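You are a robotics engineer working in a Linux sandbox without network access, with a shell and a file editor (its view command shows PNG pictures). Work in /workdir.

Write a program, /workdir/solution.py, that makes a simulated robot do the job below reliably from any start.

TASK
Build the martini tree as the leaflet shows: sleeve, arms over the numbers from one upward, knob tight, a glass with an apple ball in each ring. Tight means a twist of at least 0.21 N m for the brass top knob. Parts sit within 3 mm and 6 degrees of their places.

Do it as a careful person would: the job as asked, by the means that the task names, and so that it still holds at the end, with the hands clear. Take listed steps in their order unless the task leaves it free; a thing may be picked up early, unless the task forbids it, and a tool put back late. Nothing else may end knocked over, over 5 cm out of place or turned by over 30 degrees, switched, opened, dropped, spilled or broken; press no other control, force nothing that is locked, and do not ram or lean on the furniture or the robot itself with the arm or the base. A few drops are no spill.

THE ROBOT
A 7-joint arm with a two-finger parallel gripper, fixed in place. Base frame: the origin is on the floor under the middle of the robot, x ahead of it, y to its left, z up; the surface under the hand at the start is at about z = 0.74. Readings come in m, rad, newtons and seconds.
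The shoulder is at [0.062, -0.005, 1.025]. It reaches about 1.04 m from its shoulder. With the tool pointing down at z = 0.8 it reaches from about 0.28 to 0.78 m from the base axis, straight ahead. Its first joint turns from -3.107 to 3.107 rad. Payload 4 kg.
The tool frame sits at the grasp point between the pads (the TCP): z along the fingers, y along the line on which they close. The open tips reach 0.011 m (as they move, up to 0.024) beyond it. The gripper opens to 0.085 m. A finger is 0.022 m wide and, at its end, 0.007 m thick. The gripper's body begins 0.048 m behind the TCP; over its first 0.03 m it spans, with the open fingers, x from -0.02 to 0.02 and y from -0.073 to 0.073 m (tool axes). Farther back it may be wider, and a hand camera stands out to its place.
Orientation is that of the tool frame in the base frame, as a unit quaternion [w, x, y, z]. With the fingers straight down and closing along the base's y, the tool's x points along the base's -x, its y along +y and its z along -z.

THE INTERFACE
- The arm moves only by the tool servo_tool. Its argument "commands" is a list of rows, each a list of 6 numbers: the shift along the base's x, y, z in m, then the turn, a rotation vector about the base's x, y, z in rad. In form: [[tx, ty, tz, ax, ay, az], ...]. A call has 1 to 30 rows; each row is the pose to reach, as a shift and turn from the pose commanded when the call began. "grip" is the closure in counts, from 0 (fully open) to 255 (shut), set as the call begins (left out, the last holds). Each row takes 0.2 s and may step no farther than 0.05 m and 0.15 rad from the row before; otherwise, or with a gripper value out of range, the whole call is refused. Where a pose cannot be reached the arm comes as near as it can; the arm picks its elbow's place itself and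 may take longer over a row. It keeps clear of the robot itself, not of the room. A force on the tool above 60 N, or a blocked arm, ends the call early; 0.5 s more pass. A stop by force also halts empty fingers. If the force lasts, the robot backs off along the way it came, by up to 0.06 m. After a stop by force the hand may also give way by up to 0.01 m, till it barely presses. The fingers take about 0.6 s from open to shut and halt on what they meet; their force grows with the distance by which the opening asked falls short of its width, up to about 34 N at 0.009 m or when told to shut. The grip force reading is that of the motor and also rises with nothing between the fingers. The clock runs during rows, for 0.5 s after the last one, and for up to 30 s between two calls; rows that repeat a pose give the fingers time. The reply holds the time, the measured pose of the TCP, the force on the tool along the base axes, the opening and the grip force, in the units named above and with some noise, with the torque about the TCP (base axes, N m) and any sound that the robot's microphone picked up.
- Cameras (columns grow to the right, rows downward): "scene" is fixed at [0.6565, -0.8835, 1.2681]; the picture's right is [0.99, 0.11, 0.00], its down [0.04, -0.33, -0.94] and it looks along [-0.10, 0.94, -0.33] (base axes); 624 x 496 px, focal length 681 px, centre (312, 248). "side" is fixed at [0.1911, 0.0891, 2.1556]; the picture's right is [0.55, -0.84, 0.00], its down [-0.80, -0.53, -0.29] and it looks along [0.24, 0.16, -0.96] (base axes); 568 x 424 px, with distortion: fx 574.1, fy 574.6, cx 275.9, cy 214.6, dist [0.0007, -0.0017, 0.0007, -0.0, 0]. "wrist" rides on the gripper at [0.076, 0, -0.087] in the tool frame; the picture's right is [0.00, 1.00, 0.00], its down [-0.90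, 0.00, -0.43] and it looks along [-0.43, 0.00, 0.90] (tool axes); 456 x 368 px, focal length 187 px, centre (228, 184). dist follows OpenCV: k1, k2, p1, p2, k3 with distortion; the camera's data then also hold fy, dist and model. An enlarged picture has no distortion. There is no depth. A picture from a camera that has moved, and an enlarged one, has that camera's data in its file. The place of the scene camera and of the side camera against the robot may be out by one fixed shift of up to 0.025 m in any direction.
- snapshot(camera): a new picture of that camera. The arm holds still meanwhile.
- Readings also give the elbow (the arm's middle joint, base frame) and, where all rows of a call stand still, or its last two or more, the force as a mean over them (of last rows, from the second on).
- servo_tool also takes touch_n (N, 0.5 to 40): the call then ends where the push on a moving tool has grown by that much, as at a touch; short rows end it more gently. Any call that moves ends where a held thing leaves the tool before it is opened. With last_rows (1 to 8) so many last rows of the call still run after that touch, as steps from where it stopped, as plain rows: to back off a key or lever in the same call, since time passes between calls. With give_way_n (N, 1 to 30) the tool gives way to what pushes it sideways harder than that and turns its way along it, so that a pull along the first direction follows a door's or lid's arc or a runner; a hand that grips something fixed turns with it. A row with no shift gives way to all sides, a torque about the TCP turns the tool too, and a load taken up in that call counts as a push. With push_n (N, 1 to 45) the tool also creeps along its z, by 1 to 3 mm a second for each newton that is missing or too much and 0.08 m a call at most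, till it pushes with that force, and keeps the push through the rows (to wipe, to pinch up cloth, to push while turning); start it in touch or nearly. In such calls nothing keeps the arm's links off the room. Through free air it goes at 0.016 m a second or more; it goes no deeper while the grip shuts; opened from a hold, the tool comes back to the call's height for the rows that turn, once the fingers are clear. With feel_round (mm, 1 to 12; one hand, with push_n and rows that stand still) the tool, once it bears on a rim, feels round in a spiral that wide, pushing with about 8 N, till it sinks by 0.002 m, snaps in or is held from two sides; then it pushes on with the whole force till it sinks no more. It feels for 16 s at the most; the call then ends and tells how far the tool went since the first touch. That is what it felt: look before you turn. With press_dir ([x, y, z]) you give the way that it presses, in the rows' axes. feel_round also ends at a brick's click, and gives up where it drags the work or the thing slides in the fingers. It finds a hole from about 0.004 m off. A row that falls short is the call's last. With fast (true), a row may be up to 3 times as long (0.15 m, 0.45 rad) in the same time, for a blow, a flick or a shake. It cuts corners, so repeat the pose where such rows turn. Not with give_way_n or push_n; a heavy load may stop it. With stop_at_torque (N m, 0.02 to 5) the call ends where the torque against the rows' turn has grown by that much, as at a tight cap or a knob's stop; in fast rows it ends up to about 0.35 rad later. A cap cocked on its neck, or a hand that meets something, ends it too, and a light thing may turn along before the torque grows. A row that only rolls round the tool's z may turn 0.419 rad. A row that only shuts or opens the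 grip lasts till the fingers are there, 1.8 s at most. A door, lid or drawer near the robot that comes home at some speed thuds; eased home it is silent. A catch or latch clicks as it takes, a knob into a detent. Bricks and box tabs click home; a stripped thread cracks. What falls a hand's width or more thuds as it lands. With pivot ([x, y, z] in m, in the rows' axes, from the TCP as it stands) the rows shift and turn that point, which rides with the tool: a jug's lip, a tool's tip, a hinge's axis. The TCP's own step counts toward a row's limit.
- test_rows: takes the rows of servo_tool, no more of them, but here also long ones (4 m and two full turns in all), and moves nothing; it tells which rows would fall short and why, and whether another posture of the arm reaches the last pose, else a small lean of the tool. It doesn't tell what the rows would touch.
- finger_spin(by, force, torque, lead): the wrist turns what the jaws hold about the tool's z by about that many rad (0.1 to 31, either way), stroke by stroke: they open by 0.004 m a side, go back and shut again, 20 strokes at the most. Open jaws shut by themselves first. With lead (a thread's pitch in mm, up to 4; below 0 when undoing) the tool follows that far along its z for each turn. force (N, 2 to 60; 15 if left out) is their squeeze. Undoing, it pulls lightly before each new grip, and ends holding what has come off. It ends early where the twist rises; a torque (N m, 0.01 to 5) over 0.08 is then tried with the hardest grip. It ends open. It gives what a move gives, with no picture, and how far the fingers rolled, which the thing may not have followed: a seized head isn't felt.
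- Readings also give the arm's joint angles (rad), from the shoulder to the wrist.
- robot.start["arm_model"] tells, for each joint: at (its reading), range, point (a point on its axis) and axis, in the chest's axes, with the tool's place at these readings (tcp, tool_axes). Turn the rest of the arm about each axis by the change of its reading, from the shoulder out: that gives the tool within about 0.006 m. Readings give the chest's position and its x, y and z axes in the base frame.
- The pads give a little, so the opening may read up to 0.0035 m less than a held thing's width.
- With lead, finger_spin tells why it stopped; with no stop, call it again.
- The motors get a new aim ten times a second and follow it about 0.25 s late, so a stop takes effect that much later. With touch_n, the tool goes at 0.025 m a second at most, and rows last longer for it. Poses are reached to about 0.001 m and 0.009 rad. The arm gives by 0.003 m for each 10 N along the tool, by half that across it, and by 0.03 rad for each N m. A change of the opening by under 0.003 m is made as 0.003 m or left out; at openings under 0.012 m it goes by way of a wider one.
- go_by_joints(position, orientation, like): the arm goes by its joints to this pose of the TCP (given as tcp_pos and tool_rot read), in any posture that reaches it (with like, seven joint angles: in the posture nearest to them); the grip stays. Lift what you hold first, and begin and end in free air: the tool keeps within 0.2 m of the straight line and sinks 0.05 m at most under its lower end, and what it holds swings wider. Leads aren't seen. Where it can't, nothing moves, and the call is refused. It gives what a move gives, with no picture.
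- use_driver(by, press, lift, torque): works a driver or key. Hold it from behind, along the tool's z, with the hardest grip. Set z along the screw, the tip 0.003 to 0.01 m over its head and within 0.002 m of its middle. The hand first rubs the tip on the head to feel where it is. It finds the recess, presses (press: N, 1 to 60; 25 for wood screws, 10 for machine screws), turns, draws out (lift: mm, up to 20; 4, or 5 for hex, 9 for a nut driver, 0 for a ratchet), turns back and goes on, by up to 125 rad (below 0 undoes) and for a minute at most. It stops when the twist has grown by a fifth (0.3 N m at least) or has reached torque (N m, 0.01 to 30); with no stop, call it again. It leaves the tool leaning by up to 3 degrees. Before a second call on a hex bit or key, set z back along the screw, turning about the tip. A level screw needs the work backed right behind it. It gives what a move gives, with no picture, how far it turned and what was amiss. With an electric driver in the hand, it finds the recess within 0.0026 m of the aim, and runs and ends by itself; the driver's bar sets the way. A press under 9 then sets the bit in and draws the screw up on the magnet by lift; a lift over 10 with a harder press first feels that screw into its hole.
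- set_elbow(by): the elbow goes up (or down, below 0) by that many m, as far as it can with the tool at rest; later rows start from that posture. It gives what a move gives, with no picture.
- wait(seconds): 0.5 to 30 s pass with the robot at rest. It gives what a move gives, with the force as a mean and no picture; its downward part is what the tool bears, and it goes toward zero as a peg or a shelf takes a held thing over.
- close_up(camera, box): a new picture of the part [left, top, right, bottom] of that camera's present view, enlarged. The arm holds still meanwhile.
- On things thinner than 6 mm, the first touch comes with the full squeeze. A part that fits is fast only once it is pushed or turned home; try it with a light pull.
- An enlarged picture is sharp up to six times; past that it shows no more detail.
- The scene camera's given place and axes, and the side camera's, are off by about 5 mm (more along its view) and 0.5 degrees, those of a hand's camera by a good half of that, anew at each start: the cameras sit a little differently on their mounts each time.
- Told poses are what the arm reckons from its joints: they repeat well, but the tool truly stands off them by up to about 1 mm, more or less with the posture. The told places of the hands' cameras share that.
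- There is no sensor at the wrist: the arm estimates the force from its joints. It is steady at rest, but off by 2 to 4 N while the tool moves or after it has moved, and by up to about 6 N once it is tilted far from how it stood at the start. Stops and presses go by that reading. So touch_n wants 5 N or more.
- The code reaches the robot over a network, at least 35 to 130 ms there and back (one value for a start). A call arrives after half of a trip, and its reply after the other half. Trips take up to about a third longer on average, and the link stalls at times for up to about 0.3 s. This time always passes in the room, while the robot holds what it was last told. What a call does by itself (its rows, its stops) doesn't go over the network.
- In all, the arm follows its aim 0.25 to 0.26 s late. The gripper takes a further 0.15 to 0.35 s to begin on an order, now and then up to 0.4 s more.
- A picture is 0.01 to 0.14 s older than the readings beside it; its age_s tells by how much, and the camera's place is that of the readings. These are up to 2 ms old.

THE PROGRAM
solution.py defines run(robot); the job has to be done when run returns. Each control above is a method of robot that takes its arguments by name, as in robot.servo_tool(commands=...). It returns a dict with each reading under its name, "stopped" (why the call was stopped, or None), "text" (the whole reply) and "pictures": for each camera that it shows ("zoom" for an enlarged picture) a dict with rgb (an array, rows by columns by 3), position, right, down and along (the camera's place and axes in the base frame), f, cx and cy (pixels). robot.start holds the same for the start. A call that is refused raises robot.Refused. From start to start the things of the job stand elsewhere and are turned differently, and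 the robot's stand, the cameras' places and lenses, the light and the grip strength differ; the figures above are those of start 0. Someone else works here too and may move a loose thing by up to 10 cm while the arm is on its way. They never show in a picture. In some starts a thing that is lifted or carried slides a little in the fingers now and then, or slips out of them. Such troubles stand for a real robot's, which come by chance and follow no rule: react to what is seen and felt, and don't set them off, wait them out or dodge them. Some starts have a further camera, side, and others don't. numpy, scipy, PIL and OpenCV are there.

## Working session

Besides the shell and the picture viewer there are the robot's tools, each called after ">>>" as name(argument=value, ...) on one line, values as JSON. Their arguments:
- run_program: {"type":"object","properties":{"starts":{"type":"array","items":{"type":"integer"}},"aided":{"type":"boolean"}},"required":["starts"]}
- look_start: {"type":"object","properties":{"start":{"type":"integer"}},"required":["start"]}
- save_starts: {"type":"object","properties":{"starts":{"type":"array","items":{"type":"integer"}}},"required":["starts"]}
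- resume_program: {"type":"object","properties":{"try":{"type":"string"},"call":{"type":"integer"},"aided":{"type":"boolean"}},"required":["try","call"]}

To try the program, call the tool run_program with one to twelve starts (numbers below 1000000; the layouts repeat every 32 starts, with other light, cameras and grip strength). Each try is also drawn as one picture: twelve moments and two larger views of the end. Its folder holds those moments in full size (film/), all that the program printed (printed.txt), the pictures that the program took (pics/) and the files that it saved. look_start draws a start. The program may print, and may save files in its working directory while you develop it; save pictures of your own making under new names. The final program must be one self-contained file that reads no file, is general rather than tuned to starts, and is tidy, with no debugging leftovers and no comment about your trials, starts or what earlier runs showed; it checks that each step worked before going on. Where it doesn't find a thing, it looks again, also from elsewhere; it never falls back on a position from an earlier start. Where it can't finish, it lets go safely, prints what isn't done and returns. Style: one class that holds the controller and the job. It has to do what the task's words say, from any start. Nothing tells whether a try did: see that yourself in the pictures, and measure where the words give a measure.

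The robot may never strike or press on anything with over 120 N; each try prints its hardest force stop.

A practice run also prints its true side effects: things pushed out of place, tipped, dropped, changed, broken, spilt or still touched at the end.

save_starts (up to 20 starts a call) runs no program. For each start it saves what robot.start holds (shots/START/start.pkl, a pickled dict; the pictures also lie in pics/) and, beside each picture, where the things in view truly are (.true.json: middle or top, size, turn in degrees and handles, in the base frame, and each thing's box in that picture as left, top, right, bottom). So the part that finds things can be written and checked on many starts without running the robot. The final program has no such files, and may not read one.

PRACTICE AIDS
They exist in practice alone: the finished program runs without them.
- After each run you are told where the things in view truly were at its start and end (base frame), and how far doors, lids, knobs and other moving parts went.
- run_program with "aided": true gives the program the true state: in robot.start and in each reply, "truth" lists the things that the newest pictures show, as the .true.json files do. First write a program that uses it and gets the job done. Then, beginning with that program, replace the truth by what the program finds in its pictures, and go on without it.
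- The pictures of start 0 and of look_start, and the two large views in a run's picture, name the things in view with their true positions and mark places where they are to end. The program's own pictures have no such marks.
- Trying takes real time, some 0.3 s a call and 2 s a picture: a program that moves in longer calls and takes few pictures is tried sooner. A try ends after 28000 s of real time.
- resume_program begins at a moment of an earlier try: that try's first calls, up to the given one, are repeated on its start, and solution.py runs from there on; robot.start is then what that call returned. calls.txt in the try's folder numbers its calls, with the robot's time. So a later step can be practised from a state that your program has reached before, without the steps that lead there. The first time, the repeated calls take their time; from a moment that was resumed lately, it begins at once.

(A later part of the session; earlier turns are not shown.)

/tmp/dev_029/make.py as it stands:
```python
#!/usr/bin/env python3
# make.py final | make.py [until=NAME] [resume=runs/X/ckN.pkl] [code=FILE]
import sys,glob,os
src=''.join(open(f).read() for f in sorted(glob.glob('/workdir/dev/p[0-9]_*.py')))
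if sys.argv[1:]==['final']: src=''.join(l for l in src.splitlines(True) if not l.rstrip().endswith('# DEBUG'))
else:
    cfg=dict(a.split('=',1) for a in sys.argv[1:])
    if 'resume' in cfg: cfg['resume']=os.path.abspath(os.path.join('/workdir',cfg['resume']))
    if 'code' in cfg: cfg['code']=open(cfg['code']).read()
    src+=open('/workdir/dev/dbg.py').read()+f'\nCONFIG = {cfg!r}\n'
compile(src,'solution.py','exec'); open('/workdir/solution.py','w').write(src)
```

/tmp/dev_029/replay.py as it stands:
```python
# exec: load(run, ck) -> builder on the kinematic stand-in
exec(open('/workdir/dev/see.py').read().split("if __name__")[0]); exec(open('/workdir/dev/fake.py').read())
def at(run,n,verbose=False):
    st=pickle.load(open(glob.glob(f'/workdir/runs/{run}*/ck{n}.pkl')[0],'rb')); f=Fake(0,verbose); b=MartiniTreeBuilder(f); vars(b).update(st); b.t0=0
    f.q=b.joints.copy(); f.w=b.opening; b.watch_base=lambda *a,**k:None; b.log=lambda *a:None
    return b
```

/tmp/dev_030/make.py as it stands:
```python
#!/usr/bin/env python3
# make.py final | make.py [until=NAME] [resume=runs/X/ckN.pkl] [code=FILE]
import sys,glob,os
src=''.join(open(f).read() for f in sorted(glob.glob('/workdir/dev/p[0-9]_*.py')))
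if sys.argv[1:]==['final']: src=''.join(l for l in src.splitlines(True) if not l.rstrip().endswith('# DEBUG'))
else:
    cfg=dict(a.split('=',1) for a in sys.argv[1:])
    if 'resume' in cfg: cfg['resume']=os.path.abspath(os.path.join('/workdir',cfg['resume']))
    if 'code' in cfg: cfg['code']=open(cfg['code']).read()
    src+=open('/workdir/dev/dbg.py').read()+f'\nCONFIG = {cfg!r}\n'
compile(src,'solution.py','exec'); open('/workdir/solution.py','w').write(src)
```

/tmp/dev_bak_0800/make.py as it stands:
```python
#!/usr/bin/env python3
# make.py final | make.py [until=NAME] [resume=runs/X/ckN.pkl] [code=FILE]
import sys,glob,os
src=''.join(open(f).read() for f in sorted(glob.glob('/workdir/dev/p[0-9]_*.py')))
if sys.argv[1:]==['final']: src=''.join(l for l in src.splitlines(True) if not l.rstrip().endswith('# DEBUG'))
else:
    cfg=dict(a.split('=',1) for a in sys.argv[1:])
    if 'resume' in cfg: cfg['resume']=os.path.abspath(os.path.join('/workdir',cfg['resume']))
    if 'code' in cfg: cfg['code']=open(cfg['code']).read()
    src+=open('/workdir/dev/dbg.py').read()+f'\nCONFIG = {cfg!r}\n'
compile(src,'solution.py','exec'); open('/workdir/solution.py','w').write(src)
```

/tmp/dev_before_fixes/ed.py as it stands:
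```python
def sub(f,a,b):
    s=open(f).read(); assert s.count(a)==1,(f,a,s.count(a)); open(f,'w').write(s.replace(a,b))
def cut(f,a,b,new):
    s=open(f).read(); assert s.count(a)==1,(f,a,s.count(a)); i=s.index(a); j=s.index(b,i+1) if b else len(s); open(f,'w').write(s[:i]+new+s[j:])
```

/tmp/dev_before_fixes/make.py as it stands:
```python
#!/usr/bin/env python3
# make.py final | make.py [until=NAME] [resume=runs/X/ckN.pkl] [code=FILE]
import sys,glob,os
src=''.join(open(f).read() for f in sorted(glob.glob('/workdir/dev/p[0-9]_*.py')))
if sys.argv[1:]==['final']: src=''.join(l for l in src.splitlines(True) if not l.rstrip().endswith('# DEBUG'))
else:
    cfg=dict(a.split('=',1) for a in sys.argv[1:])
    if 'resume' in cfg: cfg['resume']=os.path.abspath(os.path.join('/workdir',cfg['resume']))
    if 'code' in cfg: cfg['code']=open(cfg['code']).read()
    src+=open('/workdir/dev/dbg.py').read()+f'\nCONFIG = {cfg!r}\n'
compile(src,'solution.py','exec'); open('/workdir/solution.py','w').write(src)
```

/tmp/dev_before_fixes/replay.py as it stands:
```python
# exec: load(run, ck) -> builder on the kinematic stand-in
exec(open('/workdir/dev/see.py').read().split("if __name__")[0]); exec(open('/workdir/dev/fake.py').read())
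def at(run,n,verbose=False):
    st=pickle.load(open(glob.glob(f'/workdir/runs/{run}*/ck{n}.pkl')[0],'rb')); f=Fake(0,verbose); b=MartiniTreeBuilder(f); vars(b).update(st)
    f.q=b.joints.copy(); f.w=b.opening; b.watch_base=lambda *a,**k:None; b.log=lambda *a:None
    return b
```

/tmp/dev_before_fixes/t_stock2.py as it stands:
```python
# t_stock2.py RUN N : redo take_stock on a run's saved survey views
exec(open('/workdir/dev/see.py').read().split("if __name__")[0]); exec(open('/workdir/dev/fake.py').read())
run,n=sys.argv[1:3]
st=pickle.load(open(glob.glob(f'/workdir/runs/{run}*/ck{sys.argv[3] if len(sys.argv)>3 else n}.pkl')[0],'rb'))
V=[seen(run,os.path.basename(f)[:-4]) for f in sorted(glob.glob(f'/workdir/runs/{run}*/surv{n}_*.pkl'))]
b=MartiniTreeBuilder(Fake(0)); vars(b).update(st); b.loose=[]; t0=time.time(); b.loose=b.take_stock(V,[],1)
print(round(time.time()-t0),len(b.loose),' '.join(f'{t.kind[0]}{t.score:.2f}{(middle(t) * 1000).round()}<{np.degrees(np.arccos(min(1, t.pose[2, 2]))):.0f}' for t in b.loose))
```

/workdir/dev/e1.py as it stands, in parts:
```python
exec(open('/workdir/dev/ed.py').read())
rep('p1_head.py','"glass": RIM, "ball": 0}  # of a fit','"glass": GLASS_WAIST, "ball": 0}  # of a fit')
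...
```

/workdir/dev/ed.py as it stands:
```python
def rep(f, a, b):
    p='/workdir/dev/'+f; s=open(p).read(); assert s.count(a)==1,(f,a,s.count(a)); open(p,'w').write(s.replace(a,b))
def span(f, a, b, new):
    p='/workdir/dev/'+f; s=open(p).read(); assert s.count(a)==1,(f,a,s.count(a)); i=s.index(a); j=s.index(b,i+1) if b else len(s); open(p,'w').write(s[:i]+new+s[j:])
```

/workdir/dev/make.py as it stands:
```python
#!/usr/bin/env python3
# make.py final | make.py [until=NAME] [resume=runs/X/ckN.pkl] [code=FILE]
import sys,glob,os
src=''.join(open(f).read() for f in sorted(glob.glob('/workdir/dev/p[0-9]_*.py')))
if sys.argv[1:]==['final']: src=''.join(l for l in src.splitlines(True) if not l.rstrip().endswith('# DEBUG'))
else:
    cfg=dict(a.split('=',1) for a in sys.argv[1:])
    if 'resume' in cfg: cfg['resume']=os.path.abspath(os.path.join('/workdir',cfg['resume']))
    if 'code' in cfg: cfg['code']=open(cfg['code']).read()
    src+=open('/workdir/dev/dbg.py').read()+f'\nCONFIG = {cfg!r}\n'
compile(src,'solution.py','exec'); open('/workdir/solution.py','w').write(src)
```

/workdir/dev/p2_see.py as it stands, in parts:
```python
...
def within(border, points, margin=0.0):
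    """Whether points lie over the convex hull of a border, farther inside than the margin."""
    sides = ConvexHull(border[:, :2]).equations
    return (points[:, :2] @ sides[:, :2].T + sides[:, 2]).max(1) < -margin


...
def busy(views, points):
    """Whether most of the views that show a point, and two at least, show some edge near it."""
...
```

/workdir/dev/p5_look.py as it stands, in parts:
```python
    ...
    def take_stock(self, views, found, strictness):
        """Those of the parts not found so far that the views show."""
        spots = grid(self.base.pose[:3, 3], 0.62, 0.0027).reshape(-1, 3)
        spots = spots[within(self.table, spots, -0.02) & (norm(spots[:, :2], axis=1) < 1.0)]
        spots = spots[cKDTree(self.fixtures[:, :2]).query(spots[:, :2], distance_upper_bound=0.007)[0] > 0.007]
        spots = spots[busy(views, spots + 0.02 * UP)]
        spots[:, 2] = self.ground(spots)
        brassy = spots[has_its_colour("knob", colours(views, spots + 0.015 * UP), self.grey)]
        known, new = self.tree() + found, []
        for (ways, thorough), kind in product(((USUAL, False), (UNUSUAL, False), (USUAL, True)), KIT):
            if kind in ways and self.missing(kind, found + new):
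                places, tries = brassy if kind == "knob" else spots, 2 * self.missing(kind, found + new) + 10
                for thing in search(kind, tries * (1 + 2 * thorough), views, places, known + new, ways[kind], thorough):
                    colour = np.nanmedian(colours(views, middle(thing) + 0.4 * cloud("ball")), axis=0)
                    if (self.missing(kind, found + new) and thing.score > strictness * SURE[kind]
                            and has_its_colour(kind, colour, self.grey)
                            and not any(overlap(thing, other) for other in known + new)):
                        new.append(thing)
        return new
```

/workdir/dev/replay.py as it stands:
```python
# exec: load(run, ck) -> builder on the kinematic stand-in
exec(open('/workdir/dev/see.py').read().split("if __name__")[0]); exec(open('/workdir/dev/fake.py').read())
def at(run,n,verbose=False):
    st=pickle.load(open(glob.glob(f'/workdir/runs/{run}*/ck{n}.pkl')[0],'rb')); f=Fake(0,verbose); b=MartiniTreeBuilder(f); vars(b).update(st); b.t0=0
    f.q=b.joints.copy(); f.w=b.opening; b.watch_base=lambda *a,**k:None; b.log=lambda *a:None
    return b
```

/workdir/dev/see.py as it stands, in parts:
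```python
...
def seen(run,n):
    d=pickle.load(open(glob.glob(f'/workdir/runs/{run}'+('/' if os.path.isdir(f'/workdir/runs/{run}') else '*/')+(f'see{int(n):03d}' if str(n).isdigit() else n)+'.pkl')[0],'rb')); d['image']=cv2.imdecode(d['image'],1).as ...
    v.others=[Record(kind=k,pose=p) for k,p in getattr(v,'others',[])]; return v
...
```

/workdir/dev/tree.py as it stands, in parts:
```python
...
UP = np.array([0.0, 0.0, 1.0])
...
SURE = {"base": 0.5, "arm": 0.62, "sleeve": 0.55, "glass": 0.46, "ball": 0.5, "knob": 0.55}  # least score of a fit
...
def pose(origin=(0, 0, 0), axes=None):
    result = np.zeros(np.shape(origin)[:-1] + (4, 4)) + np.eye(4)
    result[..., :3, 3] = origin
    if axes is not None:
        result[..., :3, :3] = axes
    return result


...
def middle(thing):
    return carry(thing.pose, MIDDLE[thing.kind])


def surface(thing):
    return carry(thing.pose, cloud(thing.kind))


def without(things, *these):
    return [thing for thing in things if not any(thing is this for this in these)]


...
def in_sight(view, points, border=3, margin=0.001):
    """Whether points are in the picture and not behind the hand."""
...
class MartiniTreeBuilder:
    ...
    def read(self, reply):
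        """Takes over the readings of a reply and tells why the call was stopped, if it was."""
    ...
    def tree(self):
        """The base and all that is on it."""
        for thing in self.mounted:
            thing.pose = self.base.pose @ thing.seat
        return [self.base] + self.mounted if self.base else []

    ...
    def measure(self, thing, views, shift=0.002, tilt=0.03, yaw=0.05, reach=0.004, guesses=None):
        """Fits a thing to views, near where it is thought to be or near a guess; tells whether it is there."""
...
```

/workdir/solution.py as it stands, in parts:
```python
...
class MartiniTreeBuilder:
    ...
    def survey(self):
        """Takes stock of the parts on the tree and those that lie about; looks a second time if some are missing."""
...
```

View /workdir/dev/t.png

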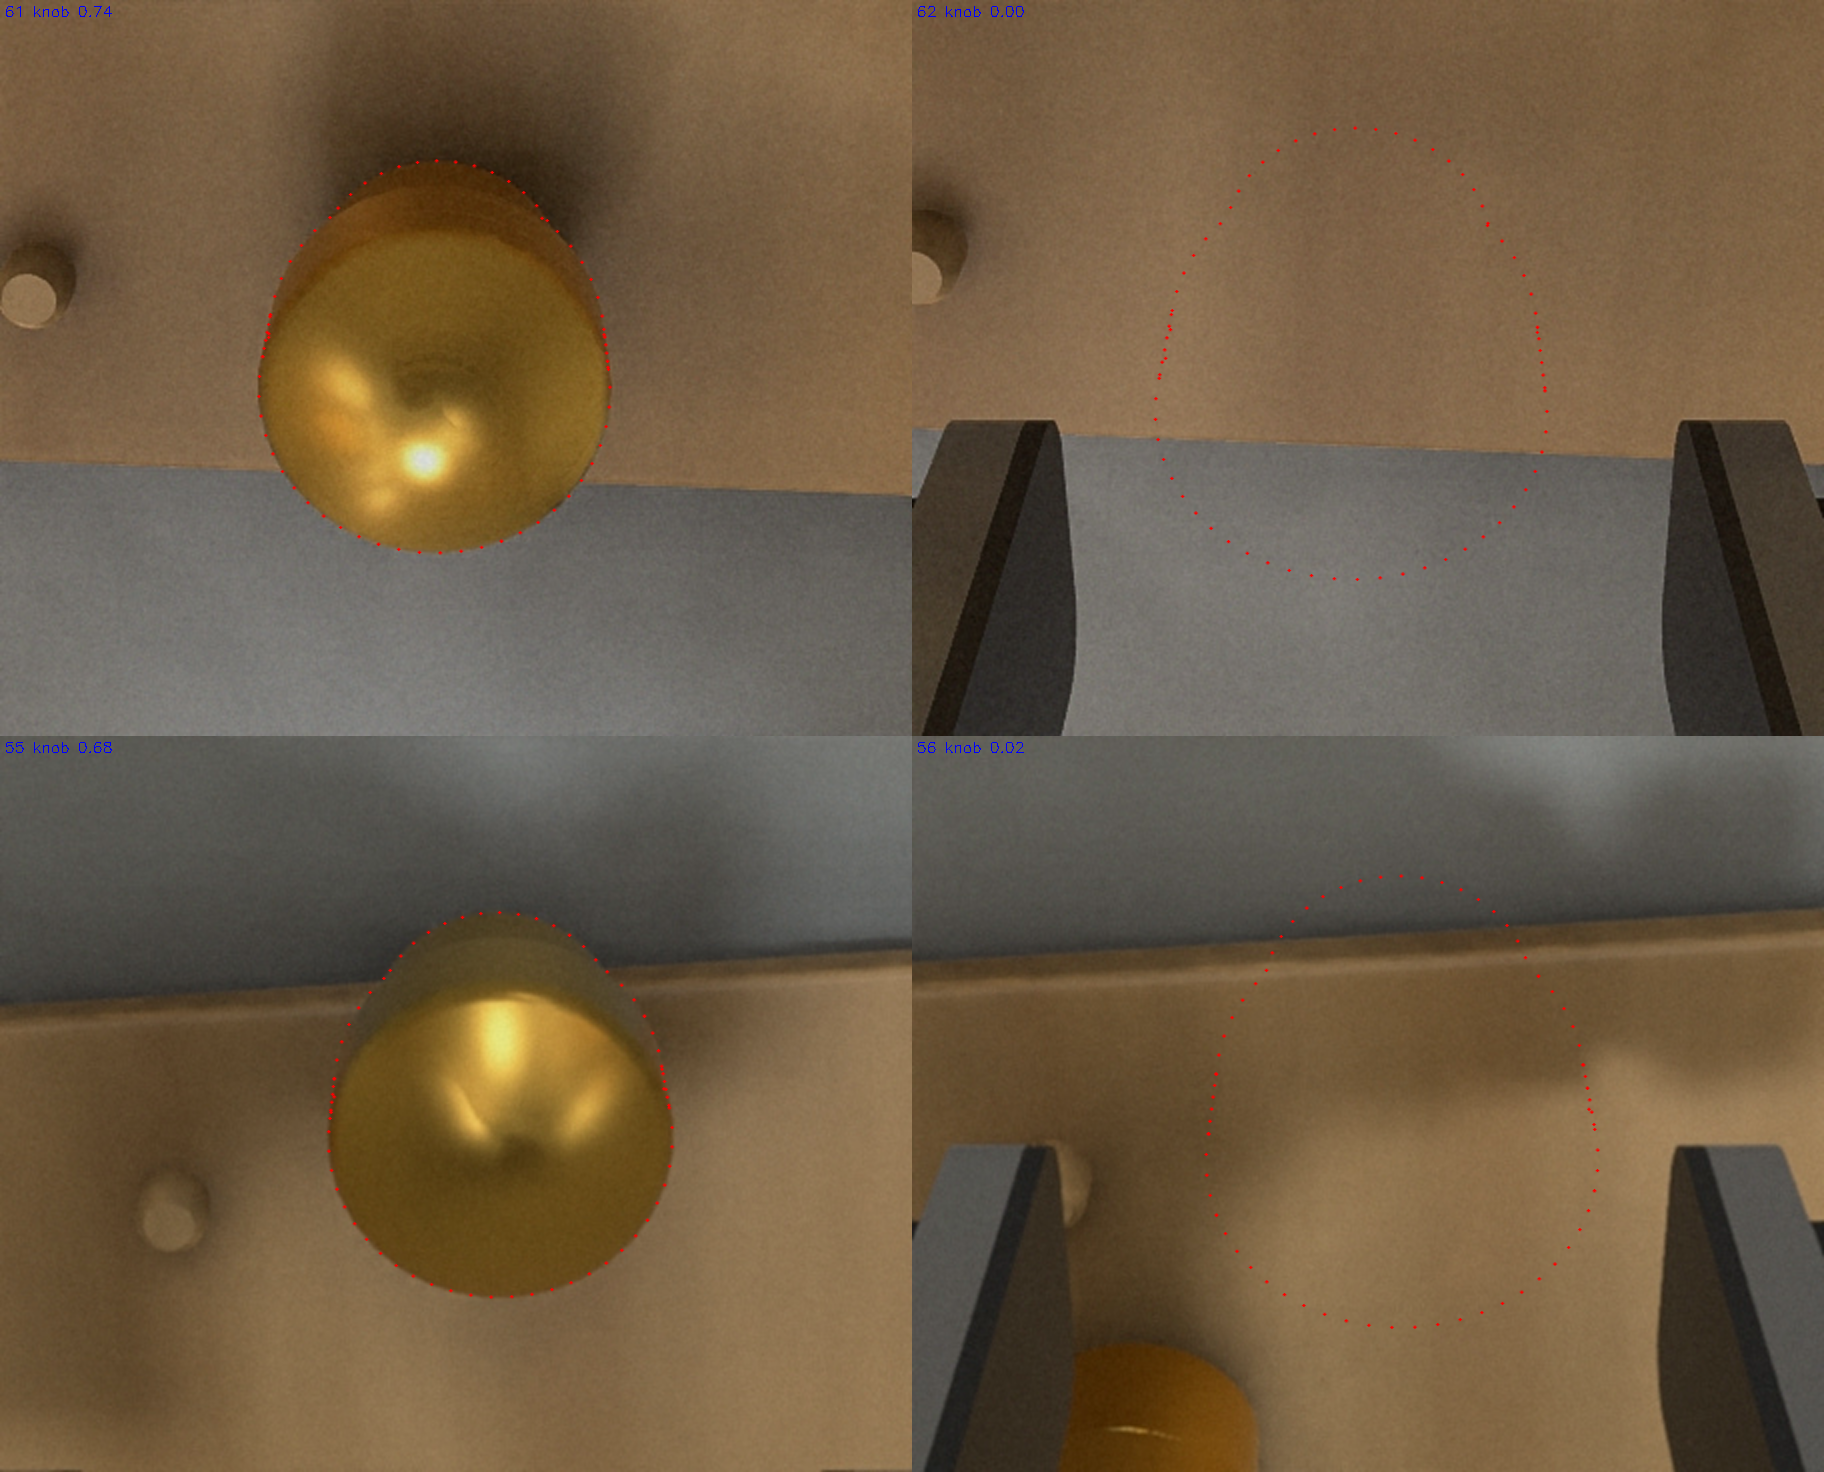

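```bash
cd /workdir; export OMP_NUM_THREADS=1; cat dev/t_stock2.py; sed -n 169,262p dev/p2_see.py; ls runs/044_start62*/ | grep -v "^see\|^ck" | head -20; cat dev/dbg.py
```

```text
# t_stock2.py RUN:n ... : take_stock on saved surveys
exec(open('/workdir/dev/replay.py').read())
import time,collections
for a in sys.argv[1:]:
    run,n=a.split(':'); n=int(n)
    views=[seen(run,os.path.basename(f)[:-4]) for f in sorted(glob.glob(f'/workdir/runs/{run}/surv{n}_*.pkl'))]
    b=at(run,[c for c in sorted(int(os.path.basename(f)[2:-4]) for f in glob.glob(f'/workdir/runs/{run}/ck*.pkl')) if c>=n][0])
    t=time.time(); f=b.take_stock(views,[],1)
    print(a,'missing',{k:b.missing(k,f) for k in KIT if b.missing(k,f)},'least',round(min(x.score-SURE[x.kind] for x in f),2),[(round(x.score,2).item(),(middle(x)*1000).round().tolist(),x.pose[:3,2].round(1).tolist()) for x in f if x.kind=='knob'],round(time.time()-t),flush=True)
def scan(kind, rests, spots, views):
    """For each spot on the ground and each resting pose, how well the part would suit the views there."""
    scores, counts = np.zeros((len(spots), len(rests)), np.float32), np.full((len(spots), 1), 0.3, np.float32)
    size = 0.042 if kind in ("glass", "sleeve") else 0.07  # within a patch all spots share one perspective
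    _, patches = np.unique(np.c_[np.floor(spots[:, :2] / size), spots[:, 2]], axis=0, return_inverse=True)
    lift = np.median(rests[:, 2] @ np.r_[MIDDLE[kind], 1]) * UP
    for view in views:
        seen = in_sight(view, spots + lift, border=15, margin=0.004)
        planes = view.planes = edge_planes(view) if view.planes is None else view.planes
        strides = np.array([1, planes.shape[2], planes[0].size])
        for patch in np.unique(patches[seen]):
            members = np.flatnonzero(seen & (patches == patch))
            centre = spots[members].mean(0)
            looks = np.rint(4 * unit(view.camera[:3, 3] - centre - lift) @ rests[:, :3, :3]).astype(int)
            edges = np.array([sketch(kind, *look) for look in looks.tolist()])
            edges = (edges.reshape(len(rests), -1, 3) @ np.swapaxes(rests[:, :3, :3], 1, 2)).reshape(edges.shape)
            edges[..., :3] += rests[:, None, :3, 3] + centre
            pixels, normals = normals_of(view, edges)
            offsets = np.rint((pixels - project(view, centre + lift)) / 2).clip(1 - MARGIN, MARGIN - 1)
            directions = np.rint(np.arctan2(normals[..., 1], normals[..., 0]) * 8 / np.pi) % 8
            steps = (np.dstack([offsets, directions]) @ strides).astype(np.int32)
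            origins = ((np.rint(project(view, spots[members] + lift) / 2) + MARGIN) @ strides[:2]).astype(np.int32)
            totals = planes.take(steps.T[:, :, None] + origins).sum(0, dtype=np.int16)
            scores[members] += totals.T / (100 * len(steps.T))
            counts[members] += 1
    scores /= counts
    return scores


def grid(centre, half, step, height=TABLE):
    """Rows and columns of points in a level square."""
    across = np.arange(-half, half, step)
    return np.dstack(np.broadcast_arrays(centre[0] + across[None], centre[1] + across[:, None], height))


def oblong(centre, outward, depth, width):
    """Points in a level oblong that reaches so far outward and so far sideways from its centre, both ways."""
    offsets = list(product(np.linspace(-depth, depth, 9), np.linspace(-width, width, 15)))
    return centre + np.array(offsets) @ (outward, np.cross(UP, outward))


def colours(views, points):
    """The median colour of points over the views that show them; nan where none does."""
    flat = points.reshape(-1, 3)
    layers, counts = np.full((len(views),) + flat.shape, np.nan, np.float32), np.zeros(len(flat), int)
    for layer, view in zip(layers, views):
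        seen = in_sight(view, flat, margin=0.003)
        layer[seen] = sample(view.image, project(view, points)).reshape(-1, 3)[seen]
        counts += seen
    layers.sort(0)
    return layers[[(counts - 1) // 2, counts // 2], np.arange(len(flat))].mean(0).reshape(points.shape)


def dark_disc(view):
    """The pose of the base, but for fifths of a turn, from a disc darker than all around it."""
    points = grid(view.camera[:3, 3], 0.7, 0.004, TABLE + DISC)
    light = np.log(colours([view], points).mean(2) + 10)
    contrasts = []
    for x, y, _ in heading(np.arange(24) * 15 * DEG):
        inner, outer = (np.roll(light, (-round(y * cells), -round(x * cells)), (0, 1)) for cells in (17, 22))
        contrasts.append(np.nan_to_num(outer - inner, nan=-0.3).clip(-0.3, 0.5))
    contrast = cv2.GaussianBlur(np.mean(contrasts, 0), (0, 0), 1) * (norm(points[..., :2], axis=2) > 0.25)
    if contrast.max() < 0.33:
        raise Mishap("saw no dark disc")
    return turned_to_marks(pose(points.reshape(-1, 3)[contrast.argmax()] - DISC * UP), [view], roughly_known=False)


def turned_to_marks(base, views, roughly_known=True):
    """The pose of the base, turned so that its five marks lie on the light lines, if the views show those clearly."""
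    angles = np.arange(-144, 1296) * DEG / 4
    points = carry(base, np.linspace(0.022, 0.039, 12)[:, None, None] * heading(angles) + DISC * UP)
    light = np.log([colours([view], points).mean(2) + 10 for view in views])
    ridges = np.nan_to_num(light - np.maximum(np.roll(light, 24, 2), np.roll(light, -24, 2))).clip(0, 0.6)
    ridges = gaussian_filter1d(ridges.sum(0).reshape(-1, 288).mean(0), 3, mode="wrap")
    if roughly_known:  # the bright edge of an arm can pass for one mark, so a wide turn needs more of them
        ridges = ridges * np.where(abs(angles[:288]) < 3 * DEG, 1, 0.35) - 0.12
    return base @ turn("z", angles[ridges.argmax()] * (ridges.max() > 0))


def calibrate(base, views):
    """The pose of the base and the error of the camera's told place that suit the views best, and the score."""
    def seen_from(view, unknowns):
        camera = view.told @ shifted(error, unknowns[6:9], unknowns[9:])
        return view.camera @ inv(camera) @ shifted(base, unknowns[:3], unknowns[3:6])

    error = np.eye(4)
    spread = np.array([0.01, 0.01, 0.0006, 0.0003, 0.0003, 0.1] + [0.004] * 3 + [0.006] * 3)
    for reaches in ((0.012, 0.008, 0.006, 0.004, 0.003, 0.002), (0.003, 0.002, 0.001, 0.0005)):
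        sights = [(view, visible_outline(view, "base", base), partial(seen_from, view), 0.0005) for view in views]
        found, score = adjust(sights, spread, reaches)
        base, error = shifted(base, found[:3], found[3:6]), shifted(error, found[6:9], found[9:])
        for view in views:
            view.camera = view.told @ error
    return base, error, score
calls.txt
film
film.png
log.txt
pics
printed.txt
solution.py
surv110_0.pkl
surv110_1.pkl
surv110_2.pkl
surv110_3.pkl
surv110_4.pkl
surv110_5.pkl
surv110_6.pkl
surv110_7.pkl
surv110_8.pkl
surv110_9.pkl
surv399_0.pkl
surv399_1.pkl
surv399_2.pkl


# ======================================================================================== DEBUG ONLY
import os, pickle, time, traceback, json
np.set_printoptions(precision=1, suppress=True, linewidth=200)


class Proxy:
    def __init__(self, robot, count):
        self._r, self.n, self.start, self.Refused, self.log = robot, count, robot.start, robot.Refused, None
        self.q = robot.start['joint angles']

    def __getattr__(self, name):
        def call(**k):
            self.n += 1
            try:
                r = getattr(self._r, name)(**k)
            except self.Refused as e:
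                self.n -= 1
                self.log(f'  {name} REFUSED {str(e)[:200]} from {np.round(self.q, 2).tolist()} like {np.round(k.get("like", []), 2).tolist()}'); raise
            self.q = r.get('joint angles', self.q)
            if name not in ('close_up', 'snapshot', 'wait'):
                extra = {a: b for a, b in k.items() if a not in ('commands', 'position', 'orientation', 'like')}
                last = np.array(k['commands'][-1]) * 1000 if 'commands' in k else ''
                if 'like' in k: last, extra = np.round(k['like'], 2).tolist(), f"off {abs(np.array(k['like']) - self.q).max():.2f}"
                self.log(f"  {name} {last} {extra} -> p{np.array(r['tcp_pos']) * 1000} F{np.array(r['ft_force'])} T{np.array(r['torque']) * 100} w{r['gripper_width'] * 1000:.1f}/{r['grip_force']:.0f}"
                         + (f" STOP {r['stopped']}" if r['stopped'] else ''))
                told = [l for l in r['text'].splitlines() if l.strip() and l.split(':')[0].strip() not in
                        ('clock', 'tcp_pos', 'tool_rot', 'ft_force', 'torque', 'gripper_width', 'grip_force', 'joint angles', 'elbow', 'chest position', 'chest axes', 'mean force', "joints allow a turn about the tool's z of")]
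                if told: self.log('     TEXT ' + ' | '.join(told)[:500])
            return r
        return call


class Debug(MartiniTreeBuilder):
    SKIP = ('robot', 'file', 't0')

    def __init__(self, robot, resume=None):
        self.file, self.t0, self.shots, self.done = open('log.txt', 'w'), time.time(), 0, 0
        proxy = Proxy(robot, 0); proxy.log = self.log
        if resume:
            state = pickle.load(open(resume, 'rb')); proxy.n = state.pop('calls'); vars(self).update(state)
            self.robot = proxy; self.read(robot.start); self.lag = np.zeros(6)
            for k, v in dict(in_doubt=False, way_out=None, tight=any(t.kind == 'knob' for t in self.mounted), reviewed=False, setbacks=0, mendings=0).items(): vars(self).setdefault(k, v)
            if self.held: vars(self.held).setdefault('setbacks', 0)
        else:
            super().__init__(proxy)

    def log(self, text):
        self.file.write(f"{self.robot.n:4d} {self.reply['clock']:6.1f} {text}\n"); self.file.flush()

    def checkpoint(self, name=''):
        state = {k: v for k, v in vars(self).items() if k not in self.SKIP}; state['calls'] = self.robot.n
        state['lens'] = {**self.lens, 'rgb': np.zeros((368, 456, 0))}; state['reply'] = {k: v for k, v in self.reply.items() if k != 'pictures'}
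        pickle.dump(state, open(f'ck{self.robot.n}.pkl', 'wb')); self.log(f'CHECKPOINT ck{self.robot.n} {name} real {time.time() - self.t0:.0f} cpu {time.process_time():.0f}')

    def dump(self, view, name, **more):
        d = {k: v for k, v in vars(view).items() if k not in ('edges', 'planes')}
        d['image'] = cv2.imencode('.jpg', view.image.clip(0, 255).astype(np.uint8), [cv2.IMWRITE_JPEG_QUALITY, 97, cv2.IMWRITE_JPEG_SAMPLING_FACTOR, cv2.IMWRITE_JPEG_SAMPLING_FACTOR_444])[1]
        pickle.dump({**d, **more}, open(name + '.pkl', 'wb'))

    def measure(self, thing, views, *a, **k):
        before = thing.pose.copy()
        ok = super().measure(thing, views, *a, **k)
        self.shots += 1
        d = difference(before, thing.pose)
        self.log(f"SEE {self.shots} {thing.kind}{'(held)' if thing is self.held else ''} {thing.score:.2f} {'' if ok else 'NOT THERE'} d{(carry(thing.pose, MIDDLE[thing.kind] if thing.kind != 'arm' else (0, 0, 0)) - carry(before, MIDDLE[thing.kind] if thing.kind != 'arm' else (0, 0, 0))) * 1000} r{d[3:] / DEG} at{thing.pose[:3, 3] * 1000} tilt {np.degrees(np.arccos(min(1, thing.pose[2, 2]))):.1f}")
        others = [(o.kind, o.pose if o is not self.held else self.tool @ o.grip) for o in self.tree() + self.loose + [self.held] if o and o is not thing]
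        self.dump(views[-1], f'see{self.shots:03d}', kind=thing.kind, before=before, after=thing.pose, score=thing.score, others=others, args=(a, k))
        return ok

    def take_stock(self, views, *a):
        for i, v in enumerate(views): self.dump(v, f'surv{self.robot.n}_{i}')
        found = super().take_stock(views, *a)
        self.log(f'STOCK {len(found)} ' + ' '.join(f'{t.kind[0]}{t.score:.2f}{(middle(t) * 1000).round()}<{np.degrees(np.arccos(min(1, t.pose[2, 2]))):.0f}' for t in found))
        return found

    def mend(self, thing):
        self.log(f'MEND {thing.kind} {thing.number} tilt {np.degrees(np.arccos(thing.pose[2, 2])):.1f}'); super().mend(thing)

    def pick(self, plan):
        g = inv(plan.path[-1]) @ plan.thing.pose
        self.log(f"PICK {plan.thing.kind} at {middle(plan.thing) * 1000} cost {plan.cost:.1f} lean {np.degrees(np.arctan2(g[0, 2], -g[2, 2])):.0f} {'' if not plan.placing.goal.ways else 'to park' if plan.placing.goal.ways is PARKED else 'to turn'}")
        super().pick(plan)

    def advance(self):
        step = '%s %d' % (self.undone() + [('end', 0)])[0]
        if step == CONFIG.get('until'): raise SystemError('until')
        if time.process_time() > 2000: raise SystemError('too much cpu')
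        self.checkpoint(f"STEP {step} {'held ' + self.held.kind if self.held else ''}")
        super().advance()


def run(robot):
    builder = Debug(robot, CONFIG.get('resume'))
    try:
        exec(CONFIG.get('code', 'builder.build()'), globals() | {'builder': builder, 'b': builder})
    except Exception:
        builder.log(traceback.format_exc()); print(traceback.format_exc()[-300:])
    truth = builder.robot._r.snapshot(camera='scene').get('truth')
    if truth:
        builder.log('TRUTH ' + json.dumps([(t['name'].split()[-1], t['centre'], t['yaw'], t['tilt'], t['foot_top_z']) for t in truth]))
    print(f'real {time.time() - builder.t0:.0f} cpu {time.process_time():.0f} calls {builder.robot.n}')
```

```bash
cd /workdir; export OMP_NUM_THREADS=1; grep -n "^def search" -A32 dev/p2_see.py; grep -n "^def busy" -A16 dev/p2_see.py;  cat > dev/t_a.py <<'E'
exec(open('/workdir/dev/replay.py').read())
np.set_printoptions(precision=3,suppress=True,linewidth=200)
run='044_start62'; n=399
views=[seen(run,os.path.basename(f)[:-4]) for f in sorted(glob.glob(f'/workdir/runs/{run}/surv{n}_*.pkl'))]
b=at(run,321)
g=min(b.loose,key=lambda t:norm(middle(t)-(0.671,-0.593,0.79)))
print([ (in_sight(v,surface(g)).mean().round(2), norm(v.camera[:3,3]-middle(g)).round(2)) for v in views])
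p=g.pose[:3,3][None]
print(within(b.table,p,-0.02), busy(views,p+0.02*UP))
for t in b.loose:
    ok=b.measure(t,views,0.002,0.02,0.05); print(t.kind,middle(t),round(t.score,2))
E
python dev/t_a.py
```

```text
381:def search(kind, tries, views, spots, known, ways, thorough):
382-    """Fits of a part at its likeliest spots, apart from the known things; the best first.
383-
384-    At each spot it tries the likeliest way to lie; a thorough search tries the other ways as well.
385-    """
386-    rests = resting_poses(kind, ways)
387-    axes = rests[:, :3, [0 if kind == "arm" else 2, 2]]
388-    scores, found = scan(kind, rests, spots, views), []
389-    while len(found) < tries and scores.max(initial=0) > 0.15:
390-        spot, rest = np.unravel_index(scores.argmax(), scores.shape)
391-        alike = norm(axes - axes[rest], axis=1).max(1) < (0.5 if thorough else np.inf)
392-        scores[np.ix_(norm(spots - spots[spot], axis=1) < (0.03 if thorough else 0.012), alike)] = 0
393-        thing = Record(kind=kind, pose=pose(spots[spot]) @ rests[rest])
394-        on_top = Record(kind=kind, pose=pose(0.012 * UP) @ thing.pose)  # it may rest in part on a known thing
395-        if not any(overlap(thing, other) and overlap(on_top, other) for other in known):
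396-            for reaches in ((0.005, 0.004, 0.003, 0.002), (0.002, 0.001)):
397-                fitted = fit(kind, thing.pose, views, [([0.003] * 3 + [0.15] * 3, reaches)], known)
398-                thing.pose, thing.score = fitted.pose, fitted.score
399-            found.append(thing)
400-    return sorted(found, key=lambda thing: -thing.score)
401-
402-
403-def features_of(view):
404-    """The place of a view's camera, the rays to its features and their looks; searched in strips, to save memory."""
405-    light, pixels, looks = cv2.cvtColor(view.image, cv2.COLOR_RGB2GRAY), [], []
406-    for left in range(0, light.shape[1], 456):
407-        keys, described = cv2.SIFT_create(1100).detectAndCompute(light[:, left:left + 480], None)
408-        pixels += [(key.pt[0] + left, key.pt[1]) for key in keys]
409-        looks += list(described) if keys else []
410-    rays = np.c_[(np.reshape(pixels, (-1, 2)) - view.centre) / view.focal, np.ones(len(pixels))]
411-    return view.camera[:3, 3], unit(rays @ view.camera[:3, :3].T), np.array(looks)
412-
413-
354:def busy(views, points):
355-    """Whether most of the views that show a point, and two at least, show some edge near it."""
356-    edged, shown = np.zeros((2, len(points)))
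357-    for view in views:
358-        density = cv2.blur((norm(view.edges, axis=2) > 2 * view.noise).astype(np.float32), (41, 41))
359-        seen = in_sight(view, points, margin=0.003)
360-        columns, rows = project(view, points[seen]).astype(int).T
361-        edged[seen] += density[rows, columns] > 0.02
362-        shown += seen
363-    return (shown > 1) & (edged > 0.6 * shown)
364-
365-
366-def bare_table(views, base, table, grey):
367-    """Points on the table, each with its distance from the nearest place that is not bare."""
368-    points = grid(base[:3, 3], 0.7, 0.01)
369-    flat = points.reshape(-1, 3)
370-    bare = (abs(chroma(colours(views, points), grey)[0]) < 0.05).ravel() & ~busy(views, flat) & within(table, flat)
[(np.float64(1.0), np.float64(0.59)), (np.float64(0.38), np.float64(0.55)), (np.float64(0.0), np.float64(0.88)), (np.float64(0.0), np.float64(0.88)), (np.float64(0.0), np.float64(0.7)), (np.float64(0.95), np.float64(0.58)), (np.float64(0.78), np.float64(0.47)), (np.float64(0.39), np.float64(0.65)), (np.float64(0.11), np.float64(0.65)), (np.float64(0.0), np.float64(0.51))]
[ True] [ True]
glass [ 0.47  -0.444  0.798] 0.72
glass [ 0.467 -0.534  0.798] 0.72
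glass [ 0.56  -0.604  0.79 ] 0.65
glass [ 0.671 -0.593  0.79 ] 0.51
glass [ 0.595 -0.345  0.764] 0.53
ball [ 0.313 -0.43   0.759] 0.81
ball [ 0.354 -0.543  0.759] 0.82
ball [ 0.311 -0.484  0.759] 0.86
ball [ 0.379 -0.461  0.762] 0.8
ball [ 0.296 -0.558  0.759] 0.81
knob [ 0.434 -0.04   0.765] 0.05
```

```bash
cd /workdir; export OMP_NUM_THREADS=1; cat > /tmp/e33.py <<'E'
exec(open('/workdir/dev/ed.py').read())
rep('p5_look.py','''        known, new = self.tree() + found, []
''','''        known = self.tree() + found
        new = [thing for thing in without(self.loose, *found)  # the search can pass over a faint glass
               if thing.kind == "glass" and self.setbacks < 3
               and self.measure(thing, views, tilt=0.02) and thing.score > SURE["glass"]]
''')
E
python /tmp/e33.py; python dev/make.py; cat > dev/t_a.py <<'E'
exec(open('/workdir/dev/replay.py').read())
np.set_printoptions(precision=3,suppress=True,linewidth=200)
import time
run='044_start62'; n=399
views=[seen(run,os.path.basename(f)[:-4]) for f in sorted(glob.glob(f'/workdir/runs/{run}/surv{n}_*.pkl'))]
b=at(run,321); t0=time.time()
for t in b.take_stock(views,[],1): print(t.kind,middle(t),round(t.score,2))
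print(time.time()-t0)
E
python dev/t_a.py; dev/lg 044_start69 300 900 200 | grep -n -B14 -A12 "has slid" | cut -c1-170
```

```text
glass [ 0.47  -0.444  0.798] 0.72
glass [ 0.467 -0.534  0.798] 0.72
glass [ 0.56  -0.604  0.79 ] 0.65
glass [ 0.671 -0.593  0.79 ] 0.51
glass [ 0.595 -0.345  0.764] 0.53
ball [ 0.311 -0.485  0.759] 0.85
ball [ 0.354 -0.543  0.759] 0.82
ball [ 0.313 -0.43   0.759] 0.8
ball [ 0.379 -0.461  0.762] 0.8
ball [ 0.296 -0.558  0.759] 0.8
knob [0.427 0.025 0.765] 0.83
10.553412675857544
233- 624 1105.4 SEE 145 glass 0.83 d[-0.1 -0.2 -0. ] r[0.1 0. 0. ] at[582.2 293.4 747.5] tilt 0.5
234- 625 1105.4 sv [ 0.3 -0.1 -24.9 3. 0.9 -0.5] {'touch_n': 8} -> p[583.2 294.6 845.6] F[-0.1 -0.5 0.1] w67.9/0
235- 626 1107.7 sv [0. 0. 0. 0. 0. 0.] {'grip': 110} -> p[583.3 294.7 846.1] F[-0.1 -0.6 0.2] w55.5/34
236- 627 1109.1 sv [-0.4 -0.2 80. -5.4 -0.7 1.3] {} -> p[583.3 294.5 925.9] F[ 1.1 0.2 -0.2] w55.5/34
237- 628 1111.3 SEE 146 glass(held) 0.62 d[0.9 1.4 0.7] r[-1.4 1.9 -0. ] at[581.5 293.5 828. ] tilt 1.9
238- 628 1111.3 CHECKPOINT ck628 STEP glass 3 held glass
239- 634 1120.9 SEE 147 glass(held) 0.73 d[-1.5 1.4 -0.2] r[ 1. -0.2 -0. ] at[417.5 386.1 942.5] tilt 1.3
240- 635 1120.9 SEE 148 arm 0.89 d[0.4 0.5 0.2] r[-0.1 -0.1 -0.3] at[369.6 399.5 907. ] tilt 0.2
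241- 636 1120.9 sv [ -8.9 -60.1 -2.8 -22.7 3. -2.9] {'touch_n': 8} -> p[ 407.8 323.4 1034.7] F[-0.3 -0.9 -0.6] w55.5/34
242- 637 1126.5 sv [ 0.8 -0.3 -17.8 7.2 4.4 7.6] {'touch_n': 6} -> p[ 408.8 322.7 1016.6] F[-0.6 -0.8 0.1] w55.5/34
243- 638 1128.0 sv [ -0.1 0.1 -18.9 -0.5 -0.2 -0.7] {'touch_n': 5} -> p[ 408.3 322.4 1012.1] F[-0.5 -0.4 -0.3] w55.5/34 STOP row 5: 
244- 639 1129.5 sv [ 0.3 0.7 25.8 -1.7 -0.5 -2.5] {'touch_n': 8} -> p[ 409.3 323.2 1038. ] F[-0.1 0.3 -1. ] w55.5/34
245- 640 1131.4 sv [ 8.7 60. 2.7 22.2 -3.1 2.1] {'touch_n': 8} -> p[ 417.9 383.4 1040.6] F[ 0.5 -1.5 0. ] w55.5/34
246- 641 1134.6 SEE 149 glass(held) 0.72 d[1. 4.2 0.7] r[ 7.2 -1.5 -0.1] at[419.6 396.6 943.7] tilt 8.4
247: 641 1134.6 MISHAP the glass has slid in the fingers
248- 643 1137.0 sv [ -9. -59.9 -2.9 -22. 1.2 -2.8] {'touch_n': 8} -> p[ 408.9 323.9 1037.7] F[1.5 0. 0.3] w55.5/34
249- 643 1140.2 CHECKPOINT ck643 STEP glass 3 held glass
250- 648 1155.2 SEE 150 glass(held) 0.73 d[-1.3 2.6 -0.2] r[-0.2 -0.1 0. ] at[447.8 269.2 939.4] tilt 0.5
251- 649 1155.2 SEE 151 arm 0.86 d[-1.1 -0.8 0.1] r[-0.1 -0. 1. ] at[368.5 398.8 907.1] tilt 0.1
252- 650 1155.2 sv [-38.9 53.9 0.5 6.8 3.6 0.1] {'touch_n': 8} -> p[ 410.1 320.5 1038. ] F[ 0.4 -0.8 -0.6] w55.5/34
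253- 651 1160.3 sv [ 0.1 -0.2 -21. -0.7 -0.2 0.1] {'touch_n': 6} -> p[ 410.3 319.9 1016.8] F[ 0.1 0.2 -0.4] w55.5/34
254- 652 1161.9 sv [ 0. 0. -19. -0.1 -0.5 0.1] {'touch_n': 5} -> p[410.2 320.1 997.9] F[ 0.4 0.2 -0.3] w55.5/34
255- 653 1164.1 sv [ 0.1 -0. -46. -0.1 -0.5 0.1] {'touch_n': 5} -> p[410.3 320.2 951.8] F[ 0.6 -0.3 0. ] w55.5/35
256- 654 1166.8 SEE 152 glass(held) 0.72 d[-0.1 0.2 0.4] r[ 0.1 0.1 -0. ] at[408.1 324.3 854.2] tilt 0.2
257- 655 1166.8 sv [ 0.1 -0.3 -12.4 -1. -2.1 0.6] {'touch_n': 5} -> p[410.4 319.6 939.6] F[ 1.3 0.5 -0.3] w55.5/34
258- 656 1169.2 sv [0. 0. 0. 0. 0. 0.] {'grip': 51} -> p[410.3 319.6 939.5] F[ 0.7 0.5 -0.5] w67.9/0
259- 657 1170.2 sv [ 8.5 -8.2 69.1 2.1 1.6 -1.5] {} -> p[ 418.7 311. 1008.7] F[ 0.4 0.2 -0.4] w67.9/0
```

```bash
cd /workdir
python dev/make.py; awk 'length>120' solution.py | grep -v DEBUG | head -3
```

```text
                self.log(f'  {name} REFUSED {str(e)[:200]} from {np.round(self.q, 2).tolist()} like {np.round(k.get("like", []), 2).tolist()}'); raise
                if 'like' in k: last, extra = np.round(k['like'], 2).tolist(), f"off {abs(np.array(k['like']) - self.q).max():.2f}"
                self.log(f"  {name} {last} {extra} -> p{np.array(r['tcp_pos']) * 1000} F{np.array(r['ft_force'])} T{np.array(r['torque']) * 100} w{r['gripper_width'] * 1000:.1f}/{r['grip_force']:.0f}"
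```

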